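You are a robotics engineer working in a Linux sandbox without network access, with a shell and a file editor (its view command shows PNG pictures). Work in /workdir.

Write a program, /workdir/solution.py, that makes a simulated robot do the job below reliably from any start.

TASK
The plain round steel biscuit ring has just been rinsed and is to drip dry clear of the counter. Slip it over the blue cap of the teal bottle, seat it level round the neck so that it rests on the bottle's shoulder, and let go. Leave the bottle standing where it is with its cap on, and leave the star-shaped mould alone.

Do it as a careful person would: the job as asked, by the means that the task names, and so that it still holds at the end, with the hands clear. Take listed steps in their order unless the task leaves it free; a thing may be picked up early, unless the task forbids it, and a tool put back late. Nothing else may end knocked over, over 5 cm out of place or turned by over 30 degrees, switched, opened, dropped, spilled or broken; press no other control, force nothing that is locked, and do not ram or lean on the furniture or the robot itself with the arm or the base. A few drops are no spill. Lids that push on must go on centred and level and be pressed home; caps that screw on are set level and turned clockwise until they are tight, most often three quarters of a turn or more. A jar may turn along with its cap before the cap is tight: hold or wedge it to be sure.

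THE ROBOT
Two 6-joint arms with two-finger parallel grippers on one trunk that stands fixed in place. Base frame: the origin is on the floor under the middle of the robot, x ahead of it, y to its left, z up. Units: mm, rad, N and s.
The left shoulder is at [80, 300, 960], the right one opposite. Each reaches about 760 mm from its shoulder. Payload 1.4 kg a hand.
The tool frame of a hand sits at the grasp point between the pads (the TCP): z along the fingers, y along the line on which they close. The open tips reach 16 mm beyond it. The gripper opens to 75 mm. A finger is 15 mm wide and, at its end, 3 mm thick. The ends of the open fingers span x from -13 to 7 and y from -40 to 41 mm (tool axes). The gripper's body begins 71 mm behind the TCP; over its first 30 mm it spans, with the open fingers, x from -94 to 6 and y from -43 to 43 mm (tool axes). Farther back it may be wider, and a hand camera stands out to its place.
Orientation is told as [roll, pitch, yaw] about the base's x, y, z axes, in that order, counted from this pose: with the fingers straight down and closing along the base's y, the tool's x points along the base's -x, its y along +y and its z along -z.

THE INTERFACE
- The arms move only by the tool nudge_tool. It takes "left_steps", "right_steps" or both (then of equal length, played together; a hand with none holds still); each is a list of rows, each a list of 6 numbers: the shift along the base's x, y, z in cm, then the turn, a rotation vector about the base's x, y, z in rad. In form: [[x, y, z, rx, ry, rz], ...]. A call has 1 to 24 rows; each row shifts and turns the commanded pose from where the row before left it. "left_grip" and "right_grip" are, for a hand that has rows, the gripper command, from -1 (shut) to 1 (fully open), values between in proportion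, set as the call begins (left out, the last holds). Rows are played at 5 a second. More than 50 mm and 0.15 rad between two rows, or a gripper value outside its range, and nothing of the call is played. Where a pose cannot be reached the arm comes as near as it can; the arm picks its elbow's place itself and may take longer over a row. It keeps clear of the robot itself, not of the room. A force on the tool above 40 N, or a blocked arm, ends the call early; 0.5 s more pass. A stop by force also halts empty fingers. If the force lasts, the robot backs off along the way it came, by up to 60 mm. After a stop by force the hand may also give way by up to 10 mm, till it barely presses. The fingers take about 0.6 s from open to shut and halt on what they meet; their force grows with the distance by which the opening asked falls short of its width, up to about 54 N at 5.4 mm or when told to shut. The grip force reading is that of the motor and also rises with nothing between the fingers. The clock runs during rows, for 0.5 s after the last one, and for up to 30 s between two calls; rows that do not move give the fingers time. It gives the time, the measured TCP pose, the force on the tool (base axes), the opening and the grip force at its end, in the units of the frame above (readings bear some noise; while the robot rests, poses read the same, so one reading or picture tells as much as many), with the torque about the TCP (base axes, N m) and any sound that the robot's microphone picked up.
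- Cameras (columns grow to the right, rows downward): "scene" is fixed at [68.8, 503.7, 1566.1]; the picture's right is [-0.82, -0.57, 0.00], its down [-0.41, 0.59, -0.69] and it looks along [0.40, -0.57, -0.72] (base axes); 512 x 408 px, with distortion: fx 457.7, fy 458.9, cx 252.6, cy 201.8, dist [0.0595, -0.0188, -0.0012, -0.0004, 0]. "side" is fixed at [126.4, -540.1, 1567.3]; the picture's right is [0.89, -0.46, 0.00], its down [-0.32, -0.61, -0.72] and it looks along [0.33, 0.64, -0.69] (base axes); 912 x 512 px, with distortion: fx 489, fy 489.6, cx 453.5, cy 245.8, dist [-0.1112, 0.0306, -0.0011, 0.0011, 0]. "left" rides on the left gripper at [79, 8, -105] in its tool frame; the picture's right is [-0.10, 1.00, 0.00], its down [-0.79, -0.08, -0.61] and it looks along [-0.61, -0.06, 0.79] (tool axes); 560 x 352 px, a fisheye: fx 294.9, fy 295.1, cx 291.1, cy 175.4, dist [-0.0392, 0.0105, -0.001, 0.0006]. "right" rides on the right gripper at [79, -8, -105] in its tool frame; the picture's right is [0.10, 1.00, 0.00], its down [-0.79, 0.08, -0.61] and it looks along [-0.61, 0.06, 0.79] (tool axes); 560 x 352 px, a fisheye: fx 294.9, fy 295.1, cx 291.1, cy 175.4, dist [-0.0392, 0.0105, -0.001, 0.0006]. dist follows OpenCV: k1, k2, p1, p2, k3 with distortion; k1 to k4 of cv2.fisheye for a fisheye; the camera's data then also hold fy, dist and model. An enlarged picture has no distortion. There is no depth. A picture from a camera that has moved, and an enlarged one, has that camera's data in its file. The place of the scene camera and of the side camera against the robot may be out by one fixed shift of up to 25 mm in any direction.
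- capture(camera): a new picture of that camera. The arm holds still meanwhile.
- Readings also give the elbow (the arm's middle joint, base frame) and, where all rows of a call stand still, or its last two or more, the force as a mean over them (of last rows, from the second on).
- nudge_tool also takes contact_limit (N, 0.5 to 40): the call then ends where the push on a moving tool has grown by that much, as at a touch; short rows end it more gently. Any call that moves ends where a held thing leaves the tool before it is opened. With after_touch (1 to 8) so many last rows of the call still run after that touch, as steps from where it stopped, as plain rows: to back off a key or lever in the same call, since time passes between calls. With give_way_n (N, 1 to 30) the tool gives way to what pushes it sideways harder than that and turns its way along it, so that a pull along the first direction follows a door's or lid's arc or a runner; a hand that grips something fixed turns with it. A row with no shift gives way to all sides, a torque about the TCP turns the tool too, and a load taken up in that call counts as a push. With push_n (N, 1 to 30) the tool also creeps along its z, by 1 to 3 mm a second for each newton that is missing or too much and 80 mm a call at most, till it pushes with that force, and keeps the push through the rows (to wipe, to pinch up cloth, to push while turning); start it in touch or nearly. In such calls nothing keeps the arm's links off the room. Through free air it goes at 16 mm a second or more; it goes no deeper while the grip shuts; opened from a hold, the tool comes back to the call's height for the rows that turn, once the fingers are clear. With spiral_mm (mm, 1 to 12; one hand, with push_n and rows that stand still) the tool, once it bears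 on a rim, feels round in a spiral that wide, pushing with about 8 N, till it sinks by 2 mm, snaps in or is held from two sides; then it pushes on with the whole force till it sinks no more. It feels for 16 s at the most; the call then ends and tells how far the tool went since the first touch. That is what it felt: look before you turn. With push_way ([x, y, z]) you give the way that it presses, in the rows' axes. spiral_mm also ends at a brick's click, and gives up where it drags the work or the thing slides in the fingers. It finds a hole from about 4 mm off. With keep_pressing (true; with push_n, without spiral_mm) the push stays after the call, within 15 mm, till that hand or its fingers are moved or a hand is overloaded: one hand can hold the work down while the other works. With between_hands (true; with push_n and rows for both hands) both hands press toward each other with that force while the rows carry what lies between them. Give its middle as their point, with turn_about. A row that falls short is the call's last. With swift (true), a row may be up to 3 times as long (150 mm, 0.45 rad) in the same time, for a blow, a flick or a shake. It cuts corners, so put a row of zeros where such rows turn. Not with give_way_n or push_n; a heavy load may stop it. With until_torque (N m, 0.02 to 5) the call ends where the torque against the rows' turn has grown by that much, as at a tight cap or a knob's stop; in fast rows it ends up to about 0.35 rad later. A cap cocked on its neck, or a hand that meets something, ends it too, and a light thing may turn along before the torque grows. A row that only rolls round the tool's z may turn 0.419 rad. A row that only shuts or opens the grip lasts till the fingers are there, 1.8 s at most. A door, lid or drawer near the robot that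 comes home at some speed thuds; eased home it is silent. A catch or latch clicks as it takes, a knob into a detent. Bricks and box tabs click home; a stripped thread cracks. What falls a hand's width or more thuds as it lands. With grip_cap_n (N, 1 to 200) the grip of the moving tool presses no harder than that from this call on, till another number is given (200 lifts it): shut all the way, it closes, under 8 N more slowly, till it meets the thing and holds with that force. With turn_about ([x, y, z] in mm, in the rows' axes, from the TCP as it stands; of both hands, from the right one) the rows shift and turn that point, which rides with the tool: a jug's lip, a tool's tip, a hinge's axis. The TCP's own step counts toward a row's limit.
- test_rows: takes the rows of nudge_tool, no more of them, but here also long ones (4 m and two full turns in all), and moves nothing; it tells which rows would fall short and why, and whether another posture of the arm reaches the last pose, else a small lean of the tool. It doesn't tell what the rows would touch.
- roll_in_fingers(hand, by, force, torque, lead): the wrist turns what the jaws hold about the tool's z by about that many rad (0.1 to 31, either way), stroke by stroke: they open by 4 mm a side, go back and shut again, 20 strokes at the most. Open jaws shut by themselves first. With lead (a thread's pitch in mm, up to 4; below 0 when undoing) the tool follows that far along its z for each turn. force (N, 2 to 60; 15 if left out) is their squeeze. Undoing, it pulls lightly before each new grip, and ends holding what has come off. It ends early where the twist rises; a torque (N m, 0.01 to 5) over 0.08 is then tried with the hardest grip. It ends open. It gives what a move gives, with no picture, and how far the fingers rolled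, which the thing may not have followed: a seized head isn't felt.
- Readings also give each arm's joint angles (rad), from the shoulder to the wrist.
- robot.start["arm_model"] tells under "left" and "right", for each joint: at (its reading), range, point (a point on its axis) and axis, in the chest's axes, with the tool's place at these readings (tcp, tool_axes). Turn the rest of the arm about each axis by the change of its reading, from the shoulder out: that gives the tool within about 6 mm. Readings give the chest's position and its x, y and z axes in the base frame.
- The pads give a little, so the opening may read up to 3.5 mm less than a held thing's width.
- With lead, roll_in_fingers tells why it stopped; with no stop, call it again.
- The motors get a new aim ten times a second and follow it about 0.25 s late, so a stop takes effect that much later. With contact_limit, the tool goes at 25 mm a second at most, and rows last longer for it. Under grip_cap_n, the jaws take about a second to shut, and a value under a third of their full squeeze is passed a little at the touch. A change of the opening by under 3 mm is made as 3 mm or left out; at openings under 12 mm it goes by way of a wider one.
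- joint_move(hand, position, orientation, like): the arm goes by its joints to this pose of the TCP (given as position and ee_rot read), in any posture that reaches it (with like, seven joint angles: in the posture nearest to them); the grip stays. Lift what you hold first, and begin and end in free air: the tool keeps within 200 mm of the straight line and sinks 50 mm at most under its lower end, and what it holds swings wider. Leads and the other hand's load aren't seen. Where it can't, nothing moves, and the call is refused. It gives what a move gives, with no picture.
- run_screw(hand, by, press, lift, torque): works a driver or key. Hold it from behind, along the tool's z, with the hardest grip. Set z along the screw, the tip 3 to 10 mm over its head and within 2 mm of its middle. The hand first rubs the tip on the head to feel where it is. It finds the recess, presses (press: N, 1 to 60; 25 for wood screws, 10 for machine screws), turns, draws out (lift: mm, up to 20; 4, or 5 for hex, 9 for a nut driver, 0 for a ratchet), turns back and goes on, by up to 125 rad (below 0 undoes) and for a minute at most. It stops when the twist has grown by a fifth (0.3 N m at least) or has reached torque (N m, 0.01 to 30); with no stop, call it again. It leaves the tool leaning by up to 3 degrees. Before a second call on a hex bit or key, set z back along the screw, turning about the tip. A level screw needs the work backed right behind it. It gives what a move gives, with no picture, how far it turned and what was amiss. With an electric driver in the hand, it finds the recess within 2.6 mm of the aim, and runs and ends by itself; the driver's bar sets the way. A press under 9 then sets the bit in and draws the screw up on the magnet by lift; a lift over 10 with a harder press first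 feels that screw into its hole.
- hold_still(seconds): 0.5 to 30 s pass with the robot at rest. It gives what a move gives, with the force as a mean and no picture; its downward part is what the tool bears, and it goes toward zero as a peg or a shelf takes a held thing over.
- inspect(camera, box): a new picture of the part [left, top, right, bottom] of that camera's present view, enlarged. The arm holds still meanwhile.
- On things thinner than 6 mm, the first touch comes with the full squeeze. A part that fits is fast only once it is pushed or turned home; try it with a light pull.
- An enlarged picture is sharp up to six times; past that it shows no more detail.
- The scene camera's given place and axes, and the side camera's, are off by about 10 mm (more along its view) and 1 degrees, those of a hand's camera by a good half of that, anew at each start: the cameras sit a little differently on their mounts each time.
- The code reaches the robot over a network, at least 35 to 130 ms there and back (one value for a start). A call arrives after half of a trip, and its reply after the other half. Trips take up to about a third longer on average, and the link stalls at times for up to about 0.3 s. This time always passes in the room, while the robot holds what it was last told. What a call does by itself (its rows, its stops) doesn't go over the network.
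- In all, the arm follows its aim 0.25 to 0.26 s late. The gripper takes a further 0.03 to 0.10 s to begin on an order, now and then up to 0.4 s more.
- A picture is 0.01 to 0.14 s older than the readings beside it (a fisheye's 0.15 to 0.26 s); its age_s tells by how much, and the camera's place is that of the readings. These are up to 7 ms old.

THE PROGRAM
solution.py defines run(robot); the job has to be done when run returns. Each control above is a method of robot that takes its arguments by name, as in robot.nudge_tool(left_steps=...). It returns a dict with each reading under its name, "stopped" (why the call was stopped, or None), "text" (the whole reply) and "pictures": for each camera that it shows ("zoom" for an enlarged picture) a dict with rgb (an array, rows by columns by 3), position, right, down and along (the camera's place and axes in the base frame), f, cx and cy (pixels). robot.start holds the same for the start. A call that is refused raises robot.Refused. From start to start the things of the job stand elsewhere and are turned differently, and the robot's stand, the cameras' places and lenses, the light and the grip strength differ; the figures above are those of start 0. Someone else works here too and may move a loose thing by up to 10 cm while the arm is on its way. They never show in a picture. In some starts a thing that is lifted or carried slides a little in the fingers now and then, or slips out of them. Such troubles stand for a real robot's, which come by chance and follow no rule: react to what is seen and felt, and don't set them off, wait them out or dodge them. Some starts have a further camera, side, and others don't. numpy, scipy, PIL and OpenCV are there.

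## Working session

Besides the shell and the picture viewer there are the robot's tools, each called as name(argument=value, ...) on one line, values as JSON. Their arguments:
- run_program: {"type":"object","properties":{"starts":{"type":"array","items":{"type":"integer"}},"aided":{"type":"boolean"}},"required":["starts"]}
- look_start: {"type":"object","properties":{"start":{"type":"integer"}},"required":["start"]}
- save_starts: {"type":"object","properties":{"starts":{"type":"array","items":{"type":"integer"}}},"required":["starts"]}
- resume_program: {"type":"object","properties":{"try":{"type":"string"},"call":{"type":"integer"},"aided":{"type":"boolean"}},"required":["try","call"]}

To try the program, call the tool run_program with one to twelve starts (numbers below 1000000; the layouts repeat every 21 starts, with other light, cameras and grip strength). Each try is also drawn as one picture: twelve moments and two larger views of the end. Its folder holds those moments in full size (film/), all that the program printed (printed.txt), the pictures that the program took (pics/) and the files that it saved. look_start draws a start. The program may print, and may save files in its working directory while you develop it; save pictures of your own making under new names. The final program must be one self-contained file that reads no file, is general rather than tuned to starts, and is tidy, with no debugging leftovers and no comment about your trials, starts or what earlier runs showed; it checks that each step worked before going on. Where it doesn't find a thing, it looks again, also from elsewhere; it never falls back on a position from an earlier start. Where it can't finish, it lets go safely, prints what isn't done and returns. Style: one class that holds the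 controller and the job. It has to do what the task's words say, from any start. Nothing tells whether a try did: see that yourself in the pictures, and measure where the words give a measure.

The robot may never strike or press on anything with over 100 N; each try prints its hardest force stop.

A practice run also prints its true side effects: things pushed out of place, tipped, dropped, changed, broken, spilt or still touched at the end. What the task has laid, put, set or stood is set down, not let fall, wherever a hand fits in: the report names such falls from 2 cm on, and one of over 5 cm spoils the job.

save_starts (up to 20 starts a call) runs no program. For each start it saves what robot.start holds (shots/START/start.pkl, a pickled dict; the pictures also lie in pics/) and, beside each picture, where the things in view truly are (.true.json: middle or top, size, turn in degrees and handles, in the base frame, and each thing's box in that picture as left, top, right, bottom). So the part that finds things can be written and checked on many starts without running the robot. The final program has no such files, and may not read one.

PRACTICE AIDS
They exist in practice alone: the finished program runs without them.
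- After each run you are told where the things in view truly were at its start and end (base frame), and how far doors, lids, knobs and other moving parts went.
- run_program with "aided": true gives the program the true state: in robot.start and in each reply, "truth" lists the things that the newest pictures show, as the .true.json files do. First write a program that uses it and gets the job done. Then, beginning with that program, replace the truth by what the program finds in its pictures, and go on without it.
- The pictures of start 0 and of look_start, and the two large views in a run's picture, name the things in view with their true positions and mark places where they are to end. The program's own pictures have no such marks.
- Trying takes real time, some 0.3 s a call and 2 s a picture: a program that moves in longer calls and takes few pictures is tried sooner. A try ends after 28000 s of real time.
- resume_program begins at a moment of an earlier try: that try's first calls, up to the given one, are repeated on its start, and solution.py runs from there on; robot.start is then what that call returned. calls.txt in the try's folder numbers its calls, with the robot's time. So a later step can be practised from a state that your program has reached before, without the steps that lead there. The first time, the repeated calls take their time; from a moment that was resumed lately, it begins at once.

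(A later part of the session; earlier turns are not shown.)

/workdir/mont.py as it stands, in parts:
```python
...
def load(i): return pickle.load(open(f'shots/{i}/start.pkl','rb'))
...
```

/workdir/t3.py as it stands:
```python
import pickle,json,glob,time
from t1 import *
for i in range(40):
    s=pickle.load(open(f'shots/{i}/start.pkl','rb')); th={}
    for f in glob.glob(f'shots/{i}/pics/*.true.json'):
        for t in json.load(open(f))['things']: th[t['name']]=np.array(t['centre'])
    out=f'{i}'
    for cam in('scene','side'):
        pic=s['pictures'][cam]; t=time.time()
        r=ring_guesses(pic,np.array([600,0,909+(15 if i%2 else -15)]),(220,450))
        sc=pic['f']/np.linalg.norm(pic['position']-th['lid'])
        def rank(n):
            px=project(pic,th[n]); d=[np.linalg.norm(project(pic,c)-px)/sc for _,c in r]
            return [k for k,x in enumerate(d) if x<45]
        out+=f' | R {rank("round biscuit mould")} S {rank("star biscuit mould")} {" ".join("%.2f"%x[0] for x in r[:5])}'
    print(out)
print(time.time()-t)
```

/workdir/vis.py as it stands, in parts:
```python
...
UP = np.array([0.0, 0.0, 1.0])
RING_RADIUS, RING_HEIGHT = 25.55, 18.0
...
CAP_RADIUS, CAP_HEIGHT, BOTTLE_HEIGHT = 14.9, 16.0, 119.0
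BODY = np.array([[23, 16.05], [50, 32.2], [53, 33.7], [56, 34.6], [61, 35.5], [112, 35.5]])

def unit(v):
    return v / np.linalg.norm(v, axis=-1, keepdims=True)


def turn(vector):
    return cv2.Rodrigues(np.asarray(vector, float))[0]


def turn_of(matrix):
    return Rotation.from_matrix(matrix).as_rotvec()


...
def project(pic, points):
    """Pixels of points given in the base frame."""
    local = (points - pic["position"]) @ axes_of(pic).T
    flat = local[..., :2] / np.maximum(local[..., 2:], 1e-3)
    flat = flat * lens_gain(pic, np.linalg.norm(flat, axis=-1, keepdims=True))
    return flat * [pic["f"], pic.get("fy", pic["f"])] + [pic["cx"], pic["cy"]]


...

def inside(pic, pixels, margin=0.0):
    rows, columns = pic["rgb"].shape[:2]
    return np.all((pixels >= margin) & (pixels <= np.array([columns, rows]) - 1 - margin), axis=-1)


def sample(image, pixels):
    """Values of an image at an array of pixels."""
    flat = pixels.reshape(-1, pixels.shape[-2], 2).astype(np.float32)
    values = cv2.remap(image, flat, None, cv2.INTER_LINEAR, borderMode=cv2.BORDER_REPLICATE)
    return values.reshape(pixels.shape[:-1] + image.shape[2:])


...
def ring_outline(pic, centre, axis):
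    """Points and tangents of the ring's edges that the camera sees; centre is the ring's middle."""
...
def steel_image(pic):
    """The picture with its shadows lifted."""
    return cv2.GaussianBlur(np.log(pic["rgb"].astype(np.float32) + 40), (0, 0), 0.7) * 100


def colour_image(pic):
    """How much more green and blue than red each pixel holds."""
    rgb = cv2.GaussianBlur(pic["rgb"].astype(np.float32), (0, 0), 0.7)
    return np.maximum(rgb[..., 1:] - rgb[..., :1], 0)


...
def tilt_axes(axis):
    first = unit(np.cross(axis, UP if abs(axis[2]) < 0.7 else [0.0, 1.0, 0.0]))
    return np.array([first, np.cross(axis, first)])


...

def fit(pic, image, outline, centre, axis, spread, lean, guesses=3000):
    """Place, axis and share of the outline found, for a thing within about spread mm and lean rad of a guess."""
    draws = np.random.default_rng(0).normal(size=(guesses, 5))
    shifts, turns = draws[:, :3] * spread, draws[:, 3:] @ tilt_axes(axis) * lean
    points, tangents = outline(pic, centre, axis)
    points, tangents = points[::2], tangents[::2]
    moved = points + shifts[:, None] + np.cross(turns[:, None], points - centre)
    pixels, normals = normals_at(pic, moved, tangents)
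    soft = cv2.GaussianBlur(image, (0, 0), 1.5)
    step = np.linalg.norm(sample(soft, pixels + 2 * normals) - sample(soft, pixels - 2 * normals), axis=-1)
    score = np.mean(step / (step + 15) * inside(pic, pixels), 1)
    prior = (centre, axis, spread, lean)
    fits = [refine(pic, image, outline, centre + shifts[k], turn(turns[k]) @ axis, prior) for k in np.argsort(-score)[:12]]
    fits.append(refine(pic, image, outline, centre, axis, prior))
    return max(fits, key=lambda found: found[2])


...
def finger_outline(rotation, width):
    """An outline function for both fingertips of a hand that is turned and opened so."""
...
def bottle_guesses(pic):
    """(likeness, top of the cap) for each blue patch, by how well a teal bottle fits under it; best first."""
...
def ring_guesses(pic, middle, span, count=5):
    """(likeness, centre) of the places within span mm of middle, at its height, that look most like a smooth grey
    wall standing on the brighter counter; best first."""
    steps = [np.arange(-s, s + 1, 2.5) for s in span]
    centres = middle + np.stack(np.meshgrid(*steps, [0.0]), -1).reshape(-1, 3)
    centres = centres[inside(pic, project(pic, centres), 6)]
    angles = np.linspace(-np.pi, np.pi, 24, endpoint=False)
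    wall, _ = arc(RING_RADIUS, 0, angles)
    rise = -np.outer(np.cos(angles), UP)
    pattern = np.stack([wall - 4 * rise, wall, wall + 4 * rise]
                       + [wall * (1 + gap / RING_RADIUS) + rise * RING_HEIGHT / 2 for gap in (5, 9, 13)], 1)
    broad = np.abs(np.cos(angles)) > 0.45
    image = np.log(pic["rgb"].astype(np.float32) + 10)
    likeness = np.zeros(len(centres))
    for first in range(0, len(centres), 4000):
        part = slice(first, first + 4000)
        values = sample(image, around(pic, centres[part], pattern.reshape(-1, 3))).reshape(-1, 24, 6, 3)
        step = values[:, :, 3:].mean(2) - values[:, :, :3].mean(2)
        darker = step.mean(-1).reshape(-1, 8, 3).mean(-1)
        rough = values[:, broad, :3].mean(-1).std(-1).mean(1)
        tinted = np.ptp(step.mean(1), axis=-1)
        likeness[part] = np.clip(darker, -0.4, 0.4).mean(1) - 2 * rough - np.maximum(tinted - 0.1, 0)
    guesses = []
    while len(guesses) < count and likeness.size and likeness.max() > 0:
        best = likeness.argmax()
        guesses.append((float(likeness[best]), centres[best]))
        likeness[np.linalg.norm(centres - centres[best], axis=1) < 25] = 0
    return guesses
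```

```bash
cd /workdir && sed -i 's/px=project(pic,th\[n\])/px=project(pic,th.get(n,UP))/' t3.py && python - <<'E'
s=open('vis.py').read()
s=s.replace("        likeness[part] = np.clip(darker, -0.4, 0.4).mean(1) - 2 * rough - np.maximum(tinted - 0.1, 0)\n",
"""        hollow = values[:, :, 6].mean((1, 2)) - values[:, :, :3].mean((1, 2, 3))
        likeness[part] = (np.minimum(darker, 0.4).mean(1) + np.minimum(hollow, 0.2)
                          - 2 * rough - np.maximum(tinted - 0.1, 0))
""").replace("for gap in (5, 9, 13)], 1)","for gap in (5, 9, 13)]\n                       + [wall * [0.1, 0.5, 0]], 1)").replace("reshape(-1, 24, 6, 3)","reshape(-1, 24, 7, 3)").replace("values[:, :, 3:].mean(2) -","values[:, :, 3:6].mean(2) -")
open('vis.py','w').write(s)
E
python t3.py
```

```text
0 | R [0] S [1] 0.55 0.45 0.29 0.29 0.28 | R [0] S [1] 0.55 0.38 0.34 0.29 0.29
1 | R [0] S [2] 0.54 0.37 0.33 0.31 0.30 | R [0] S [2] 0.52 0.41 0.36 0.35 0.34
2 | R [0] S [1] 0.52 0.41 0.37 0.32 0.31 | R [0] S [1] 0.56 0.38 0.34 0.33 0.30
3 | R [0] S [2] 0.47 0.41 0.39 0.37 0.36 | R [1] S [4] 0.41 0.34 0.31 0.30 0.30
4 | R [0] S [1] 0.50 0.36 0.25 0.21 0.21 | R [0] S [1] 0.55 0.42 0.33 0.32 0.32
5 | R [0] S [1] 0.49 0.35 0.34 0.33 0.31 | R [0] S [1] 0.49 0.37 0.36 0.34 0.28
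6 | R [0] S [1] 0.54 0.42 0.36 0.34 0.33 | R [0] S [1] 0.57 0.41 0.36 0.35 0.34
7 | R [0] S [1] 0.53 0.35 0.34 0.29 0.29 | R [1] S [0] 0.38 0.35 0.33 0.32 0.31
8 | R [0] S [1] 0.56 0.44 0.36 0.36 0.35 | R [0] S [1] 0.56 0.41 0.38 0.37 0.33
9 | R [0] S [1] 0.53 0.38 0.33 0.30 0.30 | R [0] S [1] 0.51 0.40 0.32 0.30 0.29
10 | R [0] S [1] 0.54 0.45 0.40 0.30 0.29 | R [0] S [1] 0.57 0.40 0.32 0.31 0.31
11 | R [0] S [1] 0.52 0.38 0.33 0.25 0.22 | R [0] S [1] 0.45 0.44 0.38 0.35 0.33
12 | R [0] S [1] 0.57 0.39 0.37 0.33 0.32 | R [0] S [1] 0.56 0.43 0.34 0.33 0.33
13 | R [0] S [] 0.56 0.38 0.36 0.36 0.36 | R [0] S [] 0.53 0.37 0.32 0.32 0.30
14 | R [3] S [0] 0.44 0.43 0.37 0.36 0.32 | R [0] S [1] 0.54 0.42 0.33 0.31 0.30
15 | R [0] S [1] 0.48 0.36 0.36 0.33 0.27 | R [3] S [0] 0.41 0.39 0.37 0.36 0.34
16 | R [0] S [2] 0.56 0.43 0.41 0.37 0.36 | R [0] S [1] 0.54 0.43 0.37 0.37 0.34
17 | R [0] S [1] 0.55 0.43 0.35 0.34 0.30 | R [0] S [2] 0.54 0.39 0.35 0.31 0.30
18 | R [0] S [1] 0.50 0.38 0.26 0.24 0.24 | R [1] S [0] 0.42 0.37 0.36 0.29 0.29
19 | R [0] S [2] 0.53 0.43 0.42 0.37 0.36 | R [0] S [1] 0.51 0.39 0.34 0.32 0.31
20 | R [0] S [1] 0.55 0.40 0.32 0.31 0.29 | R [0] S [1] 0.56 0.43 0.36 0.34 0.34
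21 | R [0] S [1] 0.53 0.36 0.32 0.31 0.31 | R [0] S [1] 0.52 0.39 0.34 0.33 0.32
22 | R [0] S [1] 0.55 0.37 0.33 0.31 0.29 | R [0] S [1] 0.52 0.42 0.35 0.32 0.31
23 | R [0] S [3] 0.55 0.38 0.36 0.36 0.33 | R [4] S [2] 0.38 0.36 0.36 0.36 0.35
24 | R [0] S [1] 0.56 0.38 0.33 0.33 0.32 | R [0] S [2] 0.43 0.42 0.41 0.40 0.38
25 | R [0] S [1] 0.47 0.38 0.30 0.29 0.27 | R [0] S [1] 0.51 0.39 0.31 0.30 0.28
26 | R [0] S [] 0.54 0.38 0.30 0.28 0.27 | R [0] S [] 0.55 0.41 0.38 0.38 0.37
27 | R [0] S [2] 0.53 0.38 0.37 0.32 0.32 | R [0] S [1] 0.43 0.39 0.35 0.30 0.29
28 | R [0] S [2] 0.51 0.36 0.36 0.32 0.30 | R [0] S [1, 3] 0.54 0.41 0.30 0.24 0.24
29 | R [2] S [1] 0.41 0.41 0.38 0.35 0.35 | R [0] S [1] 0.55 0.42 0.37 0.36 0.36
30 | R [0] S [1] 0.54 0.43 0.35 0.33 0.32 | R [0] S [2] 0.57 0.40 0.39 0.34 0.30
31 | R [0] S [1] 0.49 0.40 0.39 0.34 0.31 | R [0] S [1] 0.52 0.37 0.34 0.32 0.31
32 | R [0] S [] 0.50 0.41 0.25 0.25 0.24 | R [0] S [] 0.51 0.35 0.31 0.30 0.28
33 | R [0] S [] 0.51 0.36 0.35 0.35 0.33 | R [0] S [1] 0.42 0.34 0.31 0.30 0.30
34 | R [0] S [] 0.52 0.41 0.37 0.33 0.33 | R [0] S [] 0.55 0.40 0.38 0.37 0.34
35 | R [0] S [1] 0.50 0.42 0.35 0.34 0.30 | R [0] S [2] 0.52 0.39 0.38 0.31 0.30
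36 | R [0] S [1] 0.53 0.39 0.35 0.35 0.32 | R [0] S [1] 0.56 0.37 0.31 0.28 0.28
37 | R [0] S [3] 0.55 0.34 0.34 0.33 0.32 | R [0] S [2] 0.48 0.41 0.39 0.36 0.32
38 | R [0] S [1] 0.54 0.39 0.36 0.35 0.30 | R [4] S [0] 0.42 0.37 0.37 0.35 0.35
39 | R [0] S [1] 0.56 0.39 0.35 0.32 0.31 | R [0] S [1] 0.49 0.40 0.29 0.29 0.27
1.2318830490112305
```

```bash
cd /workdir && cat > t4.py <<'E'
from t1 import *
ims=[]
for st in (0,5,8):
    for e in pickle.load(open(f'runs/006_start{st}/log.pkl','rb')):
        pic=e['pic']; tag=e['tag']
        if tag in('far_full','far','mid','hover','scene_ring','side_ring'):
            T=np.array(e['ring']['centre']); t=time.time()
            r=ring_guesses(pic,T+[0,0,0],(170,170),4)
            out=f'{st} {tag:10s}'
            for l,c in r:
                c2,a,q=fit(pic,steel_image(pic),ring_outline,c,UP,4,.04)
                out+=f' | {l:.2f} {(c2-T).round().astype(int)} q{q:.2f}'
            print(out,round(time.time()-t,1))
            if tag in('far','mid','hover','far_full'): ims.append(cv2.copyMakeBorder(pic['rgb'],0,560-pic['rgb'].shape[0],0,0,0))
cv2.imwrite('pics/z.png',cv2.resize(np.vstack([np.hstack(ims[k:k+4]) for k in (0,4,8)]),None,fx=.8,fy=.8,interpolation=cv2.INTER_AREA)[...,::-1])
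E
python t4.py
```

```text
0 scene_ring | 0.54 [-13   8   5] q0.77 | 0.25 [-16  74   9] q0.34 | 0.20 [-23  45   0] q0.31 | 0.18 [ 90 -40  -1] q0.37 0.7
0 side_ring  | 0.47 [-30   9  -2] q0.67 | 0.14 [-24  46  -6] q0.24 | 0.12 [-118  -15    0] q0.36 | 0.12 [ -5 -20  -3] q0.32 0.7
0 far_full   | 0.51 [  0 -12   0] q0.90 | 0.48 [  36 -150    0] q0.62 | 0.22 [ 40 112   4] q0.44 | 0.19 [  33 -109    8] q0.62 0.9
0 far        | 0.50 [-4 -9  5] q0.84 | 0.37 [  49 -147    1] q0.59 | 0.28 [-61 117  -3] q0.25 | 0.21 [  0 145   6] q0.23 0.9
0 mid        | 0.51 [ 0 -2  6] q0.82 | 0.33 [  39 -155    1] q0.51 | 0.19 [-76  24   0] q0.42 | 0.19 [-31  18  -5] q0.41 0.8
0 hover      | 0.37 [1 2 5] q0.82 | 0.21 [18 41 -2] q0.40 | 0.17 [-37  27   5] q0.36 | 0.16 [-45   3   3] q0.37 0.7
5 scene_ring | 0.48 [  1 -42  -3] q0.56 | 0.18 [-37 -73  -2] q0.30 | 0.16 [ 11 -14  -7] q0.36 | 0.16 [-55  27  -1] q0.42 0.7
5 side_ring  | 0.47 [  4 -14   3] q0.83 | 0.14 [-79  34  -2] q0.33 | 0.14 [-85  -8  -8] q0.32 | 0.13 [-125  -53    0] q0.33 0.7
5 far_full   | 0.48 [-3  4 -4] q0.93 | 0.40 [  41 -114    0] q0.63 | 0.26 [ 36 150  14] q0.40 | 0.25 [134 125 -10] q0.60 0.9
5 far        | 0.53 [-2  4 -4] q0.85 | 0.36 [  43 -113    2] q0.46 | 0.25 [129  95  -3] q0.44 | 0.16 [-108   41    4] q0.45 0.9
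5 mid        | 0.50 [ 2 -4 -3] q0.81 | 0.38 [  49 -122    4] q0.46 | 0.22 [133  72  -1] q0.41 | 0.19 [-73  -3   6] q0.45 0.8
5 hover      | 0.38 [ 5 -6 -3] q0.82 | 0.33 [ 107 -175   13] q0.53 | 0.14 [-51 -11   2] q0.35 | 0.11 [ 158 -160    2] q0.47 0.7
8 scene_ring | 0.53 [ 2 12  0] q0.80 | 0.13 [ 99 -31  -6] q0.44 | 0.11 [-16  48   1] q0.35 | 0.11 [-42  43   6] q0.38 0.7
8 side_ring  | 0.48 [ 3 11  5] q0.74 | 0.21 [-79 -22   0] q0.32 | 0.21 [-40  86  -1] q0.34 | 0.14 [-105  -12    0] q0.26 0.8
8 far_full   | 0.49 [ 5 -2 -4] q0.92 | 0.40 [  32 -132    3] q0.58 | 0.25 [161  80 -11] q0.59 | 0.21 [-146   34    0] q0.67 0.9
8 far        | 0.42 [ 3 -3 -1] q0.91 | 0.35 [  47 -129   14] q0.47 | 0.21 [158  38  -3] q0.45 | 0.20 [-148    0    0] q0.59 0.9
8 mid        | 0.50 [ 7 -5 -1] q0.87 | 0.21 [166  41  -1] q0.46 | 0.12 [-40 -27   1] q0.40 | 0.11 [35 35  0] q0.43 0.8
8 hover      | 0.33 [ 9 -6 -1] q0.86 | 0.16 [149  27   1] q0.79 | 0.16 [146  78   1] q0.59 | 0.08 [-5 26 12] q0.44 0.7
```

View /workdir/pics/z.png

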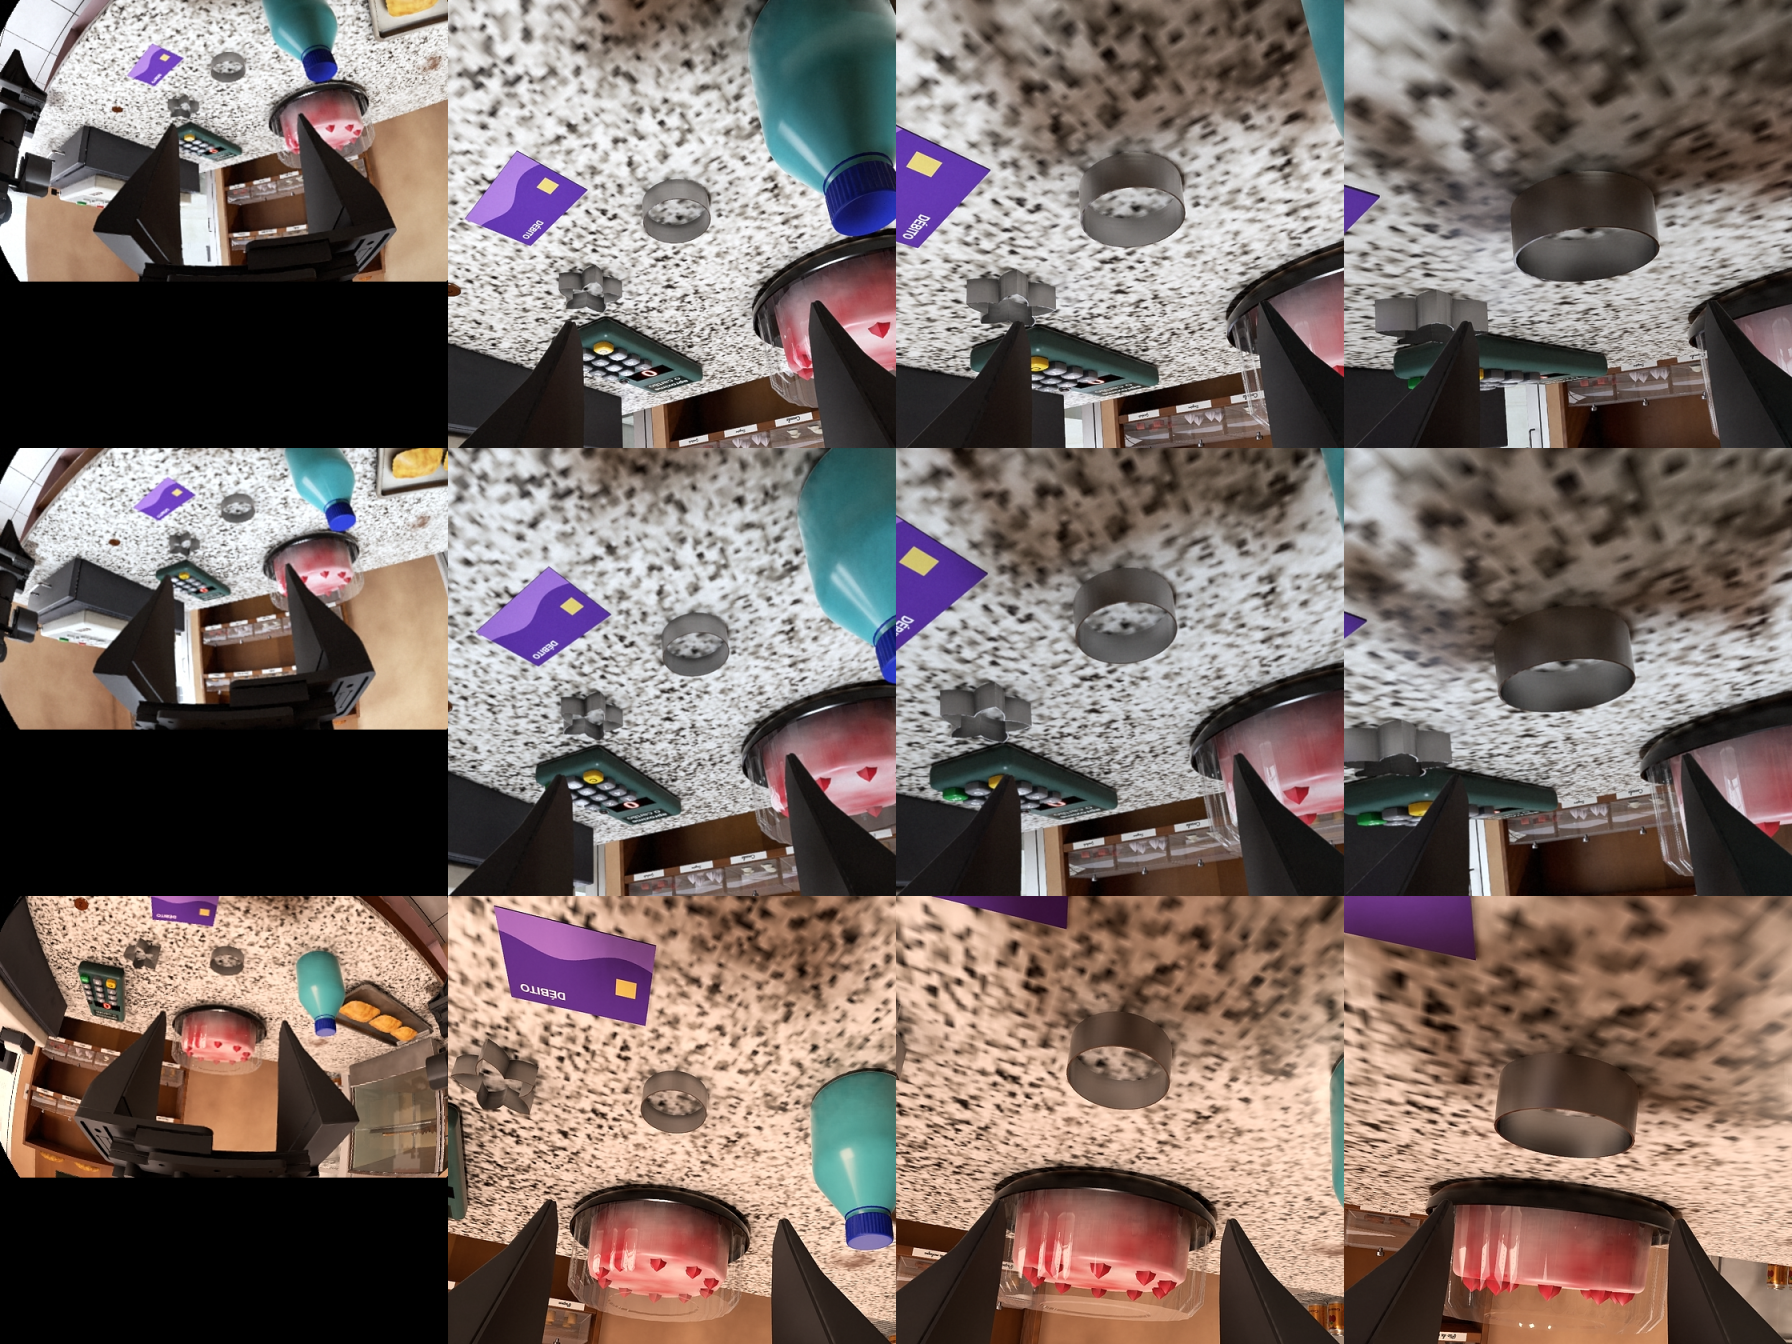

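```bash
cd /workdir && cut -c1-200 runs/006_start5/moves.txt | sed -n 8,60p; python - <<'E'
import pickle,numpy as np
s=pickle.load(open('shots/0/start.pkl','rb'))
m=s['arm_model']['left']
for k in m: print(k,np.array(m[k]).round(2).tolist())
print([k for k in s])
E
```

```text
   [ 582.2  156.  1019. ] err [-1.3 -0.5 -2.8] [ 0.3  0.8 -0.2] dq [   0.9  156.1  115.2 -393.3    0.6   -1.6] lag [  0.5  -3.2  18.  -21.6  -2.6  -0.6] F [-8.1, 2.8, -2.7] q3 0.85
move 2
   [620.7 145.3 959. ] err [-0.1 -0.8  1.9] [-0.2 -0.4  0.2] dq [   0.    21.3  249.6 -397.8    2.     6.7] lag [ -4.7  14.7   8.2 -11.5  -4.6  -0.2] F [-0.5, 0.0, 1.2] q3 1.07
   [620.7 145.3 959. ] err [-0.1  0.1  0.4] [-0.2 -0.1  0.2] dq [-2.1  3.9 -3.3  4.5 -2.1 -0. ] lag [ -4.3  18.5 -11.4  10.6  -4.7  -8.1] F [-1.7, 0.2, 0.8] q3 1.07
move 1.5
   [634.2 141.6 919. ] err [-2.2  1.  -5.1] [ 0.1  0.8 -0.1] dq [ -1.3  85.4  24.5 -92.9  -4.1  -5.3] lag [-2.6 14.8 -1.4 -8.9 -0.7 -7. ] F [-3.1, 0.8, 1.7] q3 1.10
   [634.2 141.6 919. ] err [-0.3 -1.3 -1.8] [-0.1  0.2  0.1] dq [ 3.7 -0.9 -5.3 -5.9  4.3  5.5] lag [  1.  -15.8  -6.2  -6.8   2.7  -0.4] F [1.5, 0.0, -1.2] q3 1.10
   [634.2 141.6 919. ] err [0.1 0.8 1.4] [ 0.2  0.1 -0. ] dq [ -2.7  -1.3 -10.9  13.2   1.3  -7. ] lag [ -2.3 -17.4   3.7  -6.2   1.2  -1.4] F [-0.7, 0.2, -2.3] q3 1.10
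   [634.2 141.6 919. ] err [-0.4 -1.4  1.5] [-0.1  0.2 -0.1] dq [ 2.3 -0.6  1.1 -1.6 -4.3  3.8] lag [  1.4 -18.5  13.8 -15.9  -0.2   2.7] F [3.8, -0.7, 0.2] q3 1.10
   [634.2 141.6 919. ] err [ 0.1  0.8 -0.6] [ 0.1 -0.3 -0. ] dq [ -2.3  -6.3  23.1 -23.8   4.3  -3.8] lag [ -2.3 -13.4  -0.3  -2.    1.5  -1.5] F [6.4, -1.0, 0.9] q3 1.10
move None
   [634.2 141.6 949. ] err [-1.3 -0.5 -3.2] [0.1 0.5 0. ] dq [   3.3    5.8 -125.6  133.8   -1.3    3.8] lag [ 1.7  3.5 -6.8  1.3 -3.4  1.5] F [-10.8, 2.1, -2.4] q3 0.99
move None
   [ 596.6  152.  1059. ] err [-0.1 -1.9 -5.5] [ 0.   0.7 -0.2] dq [   1.   -88.3 -287.6  378.9   -3.4   -1.5] lag [-0.6 -2.  -7.8  3.2 -0.4 -5.1] F [2.6, -0.2, -0.4] q3 0.70
move None
   [ 543.7  270.5 1070.5] err [-0.8 -0.9  0.6] [ 0.1 -0.1  0.1] dq [-206.8 -384.3  527.3 -157.     9.6    3.7] lag [-6.  -8.4  0.2 -2.7 -6.8 -5.9] F [-2.0, -0.7, -2.7] q3 1.22
move 2
   [ 573.6  268.7 1048.5] err [-0.9 -0.5  1. ] [ 0.1 -0.1 -0.1] dq [ -1.8 111.3 -67.7 -43.6  -3.4  -3.5] lag [-7.5 12.3 -9.8 -3.5 -7.5 -4.5] F [-7.3, 0.0, -3.4] q3 1.16
move 1.5
   [ 574.7  269.2 1017.5] err [-0.6  1.6 -0. ] [-0.1  0.1  0.1] dq [  -6.4  -11.8  143.2 -127.4   -3.6    0.4] lag [ -3.8 -11.7   4.1  -7.4  -5.5  -4.5] F [6.1, -1.4, 2.5] q3 1.30
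   [ 574.7  269.2 1017.5] err [0.8 0.6 0.3] [ 0.2 -0.2  0. ] dq [ 3.5  1.8 -1.  -5.7  4.5 -2.5] lag [ 3.2  6.5 -4.8 -4.   0.5 -1.9] F [-6.8, -0.2, -4.6] q3 1.30
move 1.2
   [ 575.6  266.9 1014.8] err [-0.1  0.2  0.5] [ 0.1 -0.2 -0.1] dq [  5.3  -1.   11.9 -11.9   1.4   4.5] lag [ 3.5 10.8 -0.8  1.   2.8  5.9] F [0.6, 0.9, 1.7] q3 1.31
move None
   [ 575.6  266.9 1005.8] err [ 2.3 -0.9  1.7] [-0.2 -0.7 -0.1] dq [  0.7   1.5  33.  -42.6  -3.1   1.9] lag [ 3.1 11.   4.9  7.   5.7  5.9] F [3.0, 0.3, 3.6] q3 1.35
move None
   [ 561.8  266.9 1055.8] err [ 0.3 -1.3 -2.3] [0.1 0.1 0.1] dq [   4.6  -31.2 -150.2  188.5    6.1    1.2] lag [ -1.7 -14.4 -11.3  10.7  -2.8  -7.2] F [-0.3, 0.7, -3.3] q3 1.19
move None
   [ 462.3  271.4 1093.5] err [ 0.8 -1.7  1.8] [-0.2 -0.5 -0.3] dq [   4.9 -374.3  292.8   70.4   -5.5    1.2] lag [  1.2 -11.6   4.6  17.5   2.5   4.5] F [5.3, -0.7, 3.5] q3 1.49
at [0.01, 0.13, 0.0, 2.06, 0.94, 1.58, -0.0]
range [[-2.58, 3.02], [-1.54, 2.06], [0.0, 0.0], [0.03, 3.05], [-1.54, 1.54], [0.03, 3.11], [-2.06, 2.06]]
point [[60.0, 300.0, -40.9], [80.0, 299.9, 0.0], [80.0, 299.9, 0.0], [115.5, 299.7, 261.6], [349.0, 298.4, 166.3], [388.9, 298.3, 92.5], [349.6, 298.7, 57.0]]
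axis [[0.0, 0.0, -1.0], [0.01, 1.0, 0.0], [0.0, 0.0, 0.0], [0.01, 1.0, 0.0], [0.01, 1.0, 0.0], [1.0, -0.01, 0.0], [-0.0, -0.01, 1.0]]Traceback (most recent call last):
  File "<stdin>", line 4, in <module>
numpy._core._exceptions._UFuncOutputCastingError: Cannot cast ufunc 'multiply' output from dtype('float64') to dtype('bool') with casting rule 'same_kind'
```

```bash
cd /workdir && cp solution.py aided_old.py && python - <<'E'
s=open('vis.py').read()
s=s.replace('''def inside(pic, pixels, margin=0.0):
    rows, columns = pic["rgb"].shape[:2]
    return np.all((pixels >= margin) & (pixels <= np.array([columns, rows]) - 1 - margin), axis=-1)
''','''def inside(pic, pixels, margin=0.0):
    """Which pixels lie in the picture and not in its hidden part."""
    rows, columns = pic["rgb"].shape[:2]
    within = np.all((pixels >= margin) & (pixels <= np.array([columns, rows]) - 1 - margin), axis=-1)
    return within & (sample(pic["hidden"], pixels) == 0) if "hidden" in pic else within
''')
s=s.replace('''    shifts, turns = draws[:, :3] * spread, draws[:, 3:] @ tilt_axes(axis) * lean
''','''    shifts, turns = draws[:, :3] * spread, draws[:, 3:] @ tilt_axes(axis) * lean
    sight = unit(centre - pic["position"])
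    shifts += np.outer(shifts @ sight, sight) * (deep - 1)
''').replace("def fit(pic, image, outline, centre, axis, spread, lean, guesses=3000):","def fit(pic, image, outline, centre, axis, spread, lean, deep=1.0, guesses=3000):").replace('''for a thing within about spread mm and lean rad of a guess."""''','''for a thing within about spread mm (deep times that along the
    line of sight) and lean rad of a guess."""''').replace("prior = (centre, axis, spread, lean)","prior = (centre, axis, spread * deep, lean)")
open('vis.py','w').write(s)
E
cat > job.py <<'E'


def attitude(azimuth, tilt):
    """Tool axes with the fingers tilted from straight down toward an azimuth, closing level."""
    return turn(azimuth * UP) @ turn([0, -np.radians(tilt), 0]) @ DOWN


def ahead(rotation):
    """The level direction in which the fingers point."""
    return unit(rotation[:, 2] * [1, 1, 0])


def degrees_off(axis, other=UP):
    return np.degrees(np.arccos(np.clip(axis @ other, -1, 1)))


class RingOnBottle:
    """Hangs the biscuit ring on the bottle's shoulder, steering by the hand's own camera."""

    def __init__(self, robot):
        self.robot = robot
        self.state = robot.start
        self.fixed_cameras = [name for name in ("scene", "side") if name in robot.start["pictures"]]
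        self.models = {hand: {key: np.array(value, float) for key, value in robot.start["arm_model"][hand].items()}
                       for hand in HANDS}
        self.bias = {hand: np.eye(3) for hand in HANDS}  # from the tool's axes as read to the true ones
        self.mount = {hand: (np.zeros(3), 0.0) for hand in HANDS}  # the camera's shift, and how sure it is
        self.aim = {hand: self.reading(hand) for hand in HANDS}
        self.hand, self.tilt, self.swing = HANDS[0], TILTS[0], 0.0
        self.top = None  # middle of the cap's top
        self.ring, self.ring_axis = None, UP
        self.held = None  # the ring's middle and axis in the tool's frame

    # ----- the arm

    def reading(self, hand):
        rotation = Rotation.from_euler("xyz", self.state[hand + "_ee_rot"]).as_matrix() @ DOWN
        return np.array(self.state[hand + "_position"]), rotation

    def pose(self):
        tcp, rotation = self.reading(self.hand)
        return tcp, rotation @ self.bias[self.hand]

    def heading(self, point):
        """Azimuth of a point from the arm's first joint."""
        offset = point - self.models[self.hand]["point"][0] - self.state["chest position"]
        return np.arctan2(offset[1], offset[0])

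    def forward(self, angles):
        """TCP, tool axes and Jacobian at these joint angles."""
        model, rotation, shift, axes, points = self.models[self.hand], np.eye(3), np.zeros(3), [], []
        for axis, point, angle in zip(model["axis"], model["point"], angles - model["at"]):
            axes.append(rotation @ axis)
            points.append(rotation @ point + shift)
            rotation = rotation @ turn(axis * angle)
            shift = points[-1] - rotation @ point
        tcp = rotation @ model["tcp"] + shift
        jacobian = np.hstack([np.cross(axes, tcp - np.array(points)), LEVER * np.array(axes)]).T
        return tcp + self.state["chest position"], rotation @ model["tool_axes"].T, jacobian

    def inverse(self, tcp, rotation, angles=None):
        """Joint angles for a pose, and by how many mm they miss it."""
        if angles is None:
            angles = np.array(self.state[self.hand + "_joint angles"])
        for _ in range(40):
            at, axes, jacobian = self.forward(angles)
            miss = np.r_[tcp - at, LEVER * turn_of(rotation @ axes.T)]
            if np.linalg.norm(miss) < 0.02:
                break
            step = np.linalg.solve(jacobian.T @ jacobian + 25 * np.eye(7), jacobian.T @ miss)
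            angles = np.clip(angles + step / max(1, np.abs(step).max() / 0.3), *self.models[self.hand]["range"].T)
        return angles, np.linalg.norm(miss)

    def reaches(self, tcp, rotation, spare=8.0):
        outward = turn(self.heading(tcp) * UP)[:, 0]
        return self.inverse(tcp + spare * outward, rotation @ self.bias[self.hand].T)[1] < 0.5

    def play(self, poses, **options):
        rows = []
        for tcp, rotation in poses:
            last_tcp, last_rotation = self.aim[self.hand]
            rows.append([*map(float, (tcp - last_tcp) / 10), *map(float, turn_of(rotation @ last_rotation.T))])
            self.aim[self.hand] = tcp, rotation
        self.state = {**self.state, **self.robot.nudge_tool(**{self.hand + "_steps": rows}, **options)}
        if self.state["stopped"]:
            self.aim[self.hand] = self.reading(self.hand)

    def glide(self, tcp, rotation, step):
        """One straight move, with each joint's command leading by what its friction holds back."""
        start, start_rotation = self.reading(self.hand)
        swing = turn_of(rotation @ self.bias[self.hand].T @ start_rotation.T)
        angles = self.inverse(start, start_rotation)[0]
        lead = self.inverse(*self.aim[self.hand], angles)[0] - angles
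        count = int(np.ceil(max(0.1, np.linalg.norm(tcp - start) / step, np.linalg.norm(swing) / 0.09)))
        poses = []
        for share in np.arange(1, count + 1) / count:
            before = angles
            angles = self.inverse(start + share * (tcp - start), turn(share * swing) @ start_rotation, angles)[0]
            lead = np.where(angles - before > 1e-3, np.maximum(lead, LEAD_UP), lead)
            lead = np.where(angles - before < -1e-3, np.minimum(lead, -LEAD_DOWN), lead)
            poses.append(self.forward(angles + lead)[:2])
        poses.append(poses[-1])
        for first in range(0, len(poses), 24):
            self.play(poses[first:first + 24])
            if self.state["stopped"]:
                raise RuntimeError("a move was stopped: " + self.state["stopped"])

    def move(self, tcp, rotation, within=None, step=30.0):
        for _ in range(4 if within else 1):
            self.glide(tcp, rotation, step)
            if within and np.linalg.norm(self.pose()[0] - tcp) < within:
                break

    def bring(self, point, rotation, offset=np.zeros(3), **options):
        """Bring a point of the tool's frame to a place, tilting the fingers out as far as the reach demands."""
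        for extra in np.radians(np.arange(0, 21, 1.5)):
            tilted = turn(extra * np.cross(ahead(rotation), UP)) @ rotation
            if self.reaches(point - tilted @ offset, tilted, 4.0):
                return self.move(point - tilted @ offset, tilted, **options)
        raise RuntimeError("a place is out of reach")

    def set_grip(self, value, rows):
        self.play([self.aim[self.hand]] * rows, grip_cap_n=GRIP_FORCE, **{self.hand + "_grip": value})

    def stand_back(self, azimuth=None):
        """Raise the hand over everything on the counter and draw it in."""
        tcp, rotation = self.pose()
        height = self.state["chest position"][2] + 130 if self.top is None else self.top[2] + 70
        if degrees_off(-rotation[:, 2]) < 10:
            self.move(tcp + 100 * UP, attitude(self.heading(tcp), 15))
        elif tcp[2] < height - 30:
            self.bring(tcp * [1, 1, 0] + height * UP - 0.3 * (height - tcp[2]) * ahead(rotation), rotation)
        rotation = attitude(self.heading(tcp) if azimuth is None else azimuth, 30)
        base = self.models[self.hand]["point"][0] + self.state["chest position"]
        self.move(base * [1, 1, 0] + height * UP + 330 * ahead(rotation), rotation)

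    # ----- the cameras

    def picture(self, camera, box=None):
        """A new picture; one from a hand has the camera's place corrected by what is known of its errors."""
        if box is None:
            pic = self.robot.capture(camera=camera)["pictures"][camera]
        else:
            pic = self.robot.inspect(camera=camera, box=box)["pictures"]["zoom"]
        pic = {**pic, **{key: np.array(pic[key], float) for key in ("position", "right", "down", "along")}}
        if camera in HANDS:
            tcp, rotation = self.reading(camera)
            mend = rotation @ self.bias[camera] @ rotation.T
            pic["position"] = tcp + mend @ (pic["position"] - tcp - rotation @ self.mount[camera][0])
            pic.update({key: mend @ pic[key] for key in ("right", "down", "along")})
        return pic

    def enlarge(self, camera, pic, point, size):
        """An enlarged picture of size mm to each side of a point."""
        middle = project(pic, point)
        half = max(20.0, size * pic["f"] / np.linalg.norm(point - pic["position"]))
        box = np.clip([middle - half, middle + half], 0, pic["rgb"].shape[1::-1])
        return self.picture(camera, [int(edge) for edge in box.ravel()])

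    def close_view(self):
        """An enlarged picture of the fingertips and what lies before them. Open ones calibrate the camera's place."""
        pic = self.picture(self.hand, CLOSE_BOX)
        shift, sure = self.mount[self.hand]
        width = self.state[self.hand + "_width"]
        if sure < 0.95 and width > 70:
            tcp, rotation = self.pose()
            seen, _, quality = fit(pic, steel_image(pic), finger_outline(rotation, width), tcp, rotation[:, 0], 4, 0.015)
            if quality > max(sure, 0.7):
                self.mount[self.hand] = shift + (seen - tcp) @ rotation, quality
                pic["position"] = pic["position"] - (seen - tcp)
        return pic

    def outlooks(self):
        """The cameras to search with, the hands moving on to new outlooks as the search goes on."""
        yield from self.fixed_cameras
        for self.hand in sorted(HANDS, key=lambda hand: hand != self.hand):
            inward = -0.5 if self.hand == "left" else 0.5
            for azimuth in (inward, 0.0):
                self.stand_back(azimuth)
                yield self.hand
            yield from self.fixed_cameras

    @staticmethod
    def bottle_in(pic):
        """Top of the bottle's cap and its axis in an enlarged picture, or None."""
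        for _, guess in bottle_guesses(pic)[:2]:
            top, axis, quality = fit(pic, colour_image(pic), bottle_outline, guess, UP, 3, 0.03, deep=4)
            if quality > 0.55:
                return top, axis
        return None

    @staticmethod
    def ring_in(pic, middle, span):
        """Middle and axis of the ring within span mm of a place in an enlarged picture, or None."""
        image, found = steel_image(pic), []
        for likeness, guess in ring_guesses(pic, middle, (span, span), 3):
            if likeness > 0.2:
                centre, axis, quality = fit(pic, image, ring_outline, guess, UP, 3, 0.04, deep=4)
                if quality > 0.65:
                    found.append((likeness + quality, centre, axis))
        return max(found, key=lambda one: one[0])[1:] if found else None

    def survey(self):
        """Find the bottle, and the ring on the top that it stands on."""
        for camera in self.outlooks():
            pic = self.picture(camera)
            for _, guess in bottle_guesses(pic)[:2]:
                found = self.bottle_in(self.enlarge(camera, pic, guess - UP * BOTTLE_HEIGHT / 2, 100))
                if found:
                    self.top = found[0]
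                    break
            if self.top is None:
                continue
            middle = np.array([550.0, 0.0, self.top[2] - BOTTLE_HEIGHT + RING_HEIGHT / 2])
            for _, guess in ring_guesses(pic, middle, (270, 500)):
                found = self.ring_in(self.enlarge(camera, pic, guess, 70), guess, 25)
                if found:
                    self.ring, self.ring_axis = found[0], UP
                    return
        raise RuntimeError("the %s was not found" % ("bottle" if self.top is None else "ring"))

    def level_by(self, point, axis):
        """Take an axis that is seen as the true vertical; gives the point's place after that correction."""
        tcp, rotation = self.reading(self.hand)
        mend = turn(np.cross(axis, UP))
        self.bias[self.hand] = rotation.T @ mend @ rotation @ self.bias[self.hand]
        return tcp + mend @ (point - tcp)

    # ----- planning

    def grasp_pose(self):
        """The pose in which the pads lie against the ring's wall, on either side of it."""
        rotation = attitude(self.heading(self.ring) + self.swing, self.tilt)
        lean = turn(np.cross(UP, self.ring_axis))
        return self.ring + lean @ (GRASP_OVER * UP - GRASP_BEHIND * ahead(rotation)), lean @ rotation

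    def clearance(self, tcp, rotation):
        """Least gap between the hand and the bottle."""
        offsets = tcp + HAND_SHAPE[:, :3] @ rotation.T - self.top
        wall = np.linalg.norm(offsets[:, :2], axis=1) - np.interp(-offsets[:, 2], *BODY.T)
        return np.min(np.hypot(np.maximum(wall, 0), np.maximum(offsets[:, 2], 0)) - HAND_SHAPE[:, 3])

    def plan(self):
        """Choose the hand, and how its fingers point, so that it reaches ring and bottle and keeps off the bottle."""
        present, options = self.hand, []
        for self.hand in HANDS:
            for self.tilt in TILTS:
                seat_rotation = attitude(self.heading(self.top), self.tilt)
                seat = self.top + (GRASP_OVER - SEAT_DEPTH) * UP - GRASP_BEHIND * ahead(seat_rotation)
                strain = 0 if self.reaches(seat, seat_rotation) else 40 + np.linalg.norm(seat - self.reading(self.hand)[0]) / 10
                for self.swing in SWINGS:
                    tcp, rotation = self.grasp_pose()
                    gap = min(self.clearance(tcp + rise * (UP - 0.4 * ahead(rotation)), rotation) for rise in (0, 40, 80))
                    cost = strain + 2 * max(0, 30 - gap) + 20 * abs(self.swing) + (self.tilt - TILTS[0]) ** 2 / 10
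                    options.append((cost - 5 * (self.hand == present), self.hand, self.tilt, self.swing, gap))
        for _, self.hand, self.tilt, self.swing, gap in sorted(options):
            if gap > 0 and self.reaches(*self.grasp_pose()):
                return
        self.hand = present
        raise RuntimeError("the ring lies where no hand can take it")

    # ----- the job

    def sight_ring(self, span):
        """Measure the ring anew from the hand; False if it isn't about where it was."""
        found = self.ring_in(self.close_view(), self.ring, span)
        if not found:
            return False
        self.ring, self.ring_axis = found
        if degrees_off(self.ring_axis) < 8:
            self.ring, self.ring_axis = self.level_by(*found), UP
        return True

    def pick(self):
        self.stand_back(self.heading(self.ring))
        for back, rise, tilt in ((140, 170, 30), (50, 100, 38), (15, 40, self.tilt)):
            tcp, rotation = self.grasp_pose()
            self.bring(tcp + rise * UP - back * ahead(rotation), attitude(self.heading(self.ring) + self.swing, tilt))
            if not self.sight_ring(40):
                raise RuntimeError("the ring isn't where it was")
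        self.move(*self.grasp_pose(), within=2.0, step=10)
        self.close_view()
        self.set_grip(-1, 6)
        tcp, rotation = self.pose()
        self.held = (self.ring - tcp) @ rotation, self.ring_axis @ rotation
        self.sight_held()
        self.move(tcp + 25 * UP, rotation, step=10)
        self.bring(tcp * [1, 1, 0] + (self.top[2] + 50) * UP - 60 * ahead(rotation), rotation)

    def sight_held(self):
        """Measure how the ring sits in the fingers; gives the picture, with the ring marked as hiding what is behind."""
        if not 40 < self.state[self.hand + "_width"] < 58:
            raise RuntimeError("the ring isn't in the fingers")
        pic, (tcp, rotation) = self.close_view(), self.pose()
        centre, axis, quality = fit(pic, steel_image(pic), ring_outline, tcp + rotation @ self.held[0], rotation @ self.held[1], 3, 0.05)
        self.held = (centre - tcp) @ rotation, axis @ rotation
        hidden = np.zeros(pic["rgb"].shape[:2], np.uint8)
        cv2.fillConvexPoly(hidden, cv2.convexHull(project(pic, ring_outline(pic, centre, axis)[0]).astype(np.int32)), 255)
        return {**pic, "hidden": cv2.dilate(hidden, np.ones((13, 13), np.uint8))}

    def carry(self, point, **options):
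        """Bring the ring's middle to a place, with the ring level."""
        rotation = attitude(self.heading(self.top), self.tilt)
        self.bring(point, turn(np.cross(rotation @ self.held[1], UP)) @ rotation, self.held[0], **options)

    def sight_both(self):
        """Measure the held ring and the bottle in one picture; gives the ring's middle from the cap's top."""
        pic = self.sight_held()
        top, axis, quality = fit(pic, colour_image(pic), bottle_outline, self.top, UP, 3, 0.01)
        self.top = top
        tcp, rotation = self.pose()
        return tcp + rotation @ self.held[0] - self.top

    def slip_over(self):
        outward = turn(self.heading(self.top) * UP)[:, 0]
        self.carry(self.top + 45 * UP - 90 * outward)
        found = self.bottle_in(self.sight_held())
        if not found:
            raise RuntimeError("the bottle isn't where it was")
        self.top = found[0]
        self.carry(self.top + 25 * UP, within=3.0)
        self.sight_both()
        self.carry(self.top - (SEAT_DEPTH - 9) * UP, within=2.0, step=10)
        self.sight_both()

    def seat(self):
        self.carry(self.top - (SEAT_DEPTH + 4) * UP, step=4)
        self.sight_both()
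        self.set_grip(1, 4)
        self.held = None
        tcp, rotation = self.pose()
        self.bring(tcp + 35 * UP - 15 * ahead(rotation), rotation, step=12)
        pic = self.close_view()
        fit(pic, steel_image(pic), ring_outline, self.top - SEAT_DEPTH * UP, UP, 3, 0.05)

    def run(self):
        self.survey()
        self.plan()
        self.pick()
        self.slip_over()
        self.seat()
        self.stand_back()


def run(robot):
    RingOnBottle(robot).run()
E
python - <<'E'
s=open('/workdir/vis.py').read()
s=s.replace('''

def unit(v):''','''SEAT_DEPTH = 27.5  # of the seated ring's middle under the cap's top

HANDS = ("left", "right")
DOWN = np.diag([-1.0, 1.0, -1.0])
LEVER = 200.0  # mm that count as much as one rad
LEAD_UP = np.array([3, 7, 0, 5, 5, 3, 4]) * 1e-3
LEAD_DOWN = np.array([3, 13, 0, 5, 5, 3, 4]) * 1e-3
CLOSE_BOX = [165, 0, 405, 220]
GRIP_FORCE = 40
GRASP_BEHIND, GRASP_OVER = 9.0, 6.5  # the TCP from the ring's middle
TILTS = (38, 41, 44, 47, 49)  # past the last, the hand's camera would touch the counter
SWINGS = np.radians([0, -12, 12, -24, 24, -36, 36, -50, 50])
# Balls (x, y, z, radius) in tool axes that enclose the open fingers, the gripper's body and its camera.
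HAND_SHAPE = np.array(
    [[x, side * y, z, radius] for side in (-1, 1)
     for x, y, z, radius in ((-4, 39, 12, 6), (-8, 40, -12, 11), (-18, 40, -42, 16), (-15, 32, -85, 22), (-70, 32, -85, 25))]
    + [[-44, 0, -130, 40], [-44, 0, -180, 45], [30, 0, -120, 14], [79, 0, -105, 26]], float)


def unit(v):''',1)
open('/workdir/vis.py','w').write(s)
E
cat > devtail.py <<'E'


import pickle, traceback, time, sys
np.set_printoptions(suppress=True,precision=1,linewidth=200)
LOG=open('log.txt','w'); PICS=[]; TR={}; NC=[0]
def L(*a): print(*a,file=LOG); LOG.flush()
class Proxy:
    Refused=Exception
    def __init__(s,r): s.r=r; s.start=r.start; s.Refused=r.Refused; s.note(r.start)
    def note(s,r):
        for t in r.get('truth',[]) or []: TR[t['name']]=t
    def __getattr__(s,n):
        def f(**k):
            r=getattr(s.r,n)(**k); s.note(r); NC[0]+=1
            if r.get('stopped'): L('  STOP',r['stopped'])
            return r
        return f
def T(n):
    t=TR.get({'ring':'round biscuit mould','cap':'lid'}[n]); 
    return (np.array(t['centre'])+(8*UP if n=='cap' else 0),t['tilt']) if t else (np.zeros(3),-1)
_fit=fit
def fit(pic,image,outline,*a,**k):
    c,ax,q=_fit(pic,image,outline,*a,**k)
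    n={ring_outline:'ring',bottle_outline:'cap'}.get(outline)
    if n and TR: L(f'    fit {n} {c} err {c-T(n)[0]} ax {np.degrees(ax[:2])} true {T(n)[1]} q {q:.2f}')
    else: L(f'    fit {n} {c} ax {np.degrees(ax[:2])} q {q:.2f}')
    return c,ax,q
def wrap(name,after):
    f=getattr(RingOnBottle,name)
    def g(s,*a,**k):
        if after is None: L(f'[{NC[0]}] {name} t={s.state["clock"]}')
        r=f(s,*a,**k)
        if after: after(s,r,*a,**k)
        return r
    setattr(RingOnBottle,name,g)
for n in ('survey','pick','slip_over','seat','stand_back','put_back','retake','check','recover','drag'):
    if hasattr(RingOnBottle,n): wrap(n,None)
def a_glide(s,r,p,R,*a,**k):
    q,B=s.pose(); L(f'[{NC[0]}]  to {p} tilt {degrees_off(-R[:,2]):.1f} err {q-p} {np.degrees(turn_of(B@R.T))} F {s.state[s.hand+"_contact_force"]} w {s.state[s.hand+"_width"]}')
wrap('glide',a_glide)
def a_pic(s,r,cam,box=None):
    PICS.append(dict(n=NC[0],pic=r,pose=s.pose(),ring=T('ring'),cap=T('cap'),width=s.state[s.hand+'_width'])); L(f'[{NC[0]}]  pic#{len(PICS)-1} {cam} {box or ""}'+(f' true ring {T("ring")[0]} cap {T("cap")[0]}' if TR else ''))
wrap('picture',a_pic)
wrap('plan',lambda s,r:L('plan',s.hand,s.tilt,round(np.degrees(s.swing))))
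wrap('level_by',lambda s,r,*a:L('    bias',np.degrees(turn_of(s.bias[s.hand])),'mount',s.mount[s.hand][0]))
def a_held(s,r,*a,**k):
    R=attitude(0,s.tilt); L('    held',R@s.held[0],np.degrees((R@s.held[1])[:2]))
wrap('sight_held',a_held)
def a_both(s,r,*a,**k):
    Z=turn(s.heading(s.top)*UP); L('    REL',r@Z,'axis',np.degrees((s.pose()[1]@s.held[1]@Z)[:2]),'true',(T('ring')[0]-T('cap')[0])@Z,T('ring')[1])
wrap('sight_both',a_both)
def run(robot):
    j=RingOnBottle(Proxy(robot))
    try: j.run()
    except Exception: L(traceback.format_exc()); print(traceback.format_exc()[-300:])
    finally: pickle.dump(PICS,open('pics.pkl','wb')); L('end',j.state['clock'],NC[0]); LOG.close()
E
cat > build.sh <<'E'
#!/bin/sh
cd /workdir
cat vis.py job.py > core.py
if [ "$1" = final ]; then cp core.py solution.py; else cat core.py devtail.py $2 > solution.py; fi
python -m py_compile solution.py && python -m pyflakes core.py 2>/dev/null; wc -l solution.py
E
chmod +x build.sh && ./build.sh
```

```text
698 solution.py
```

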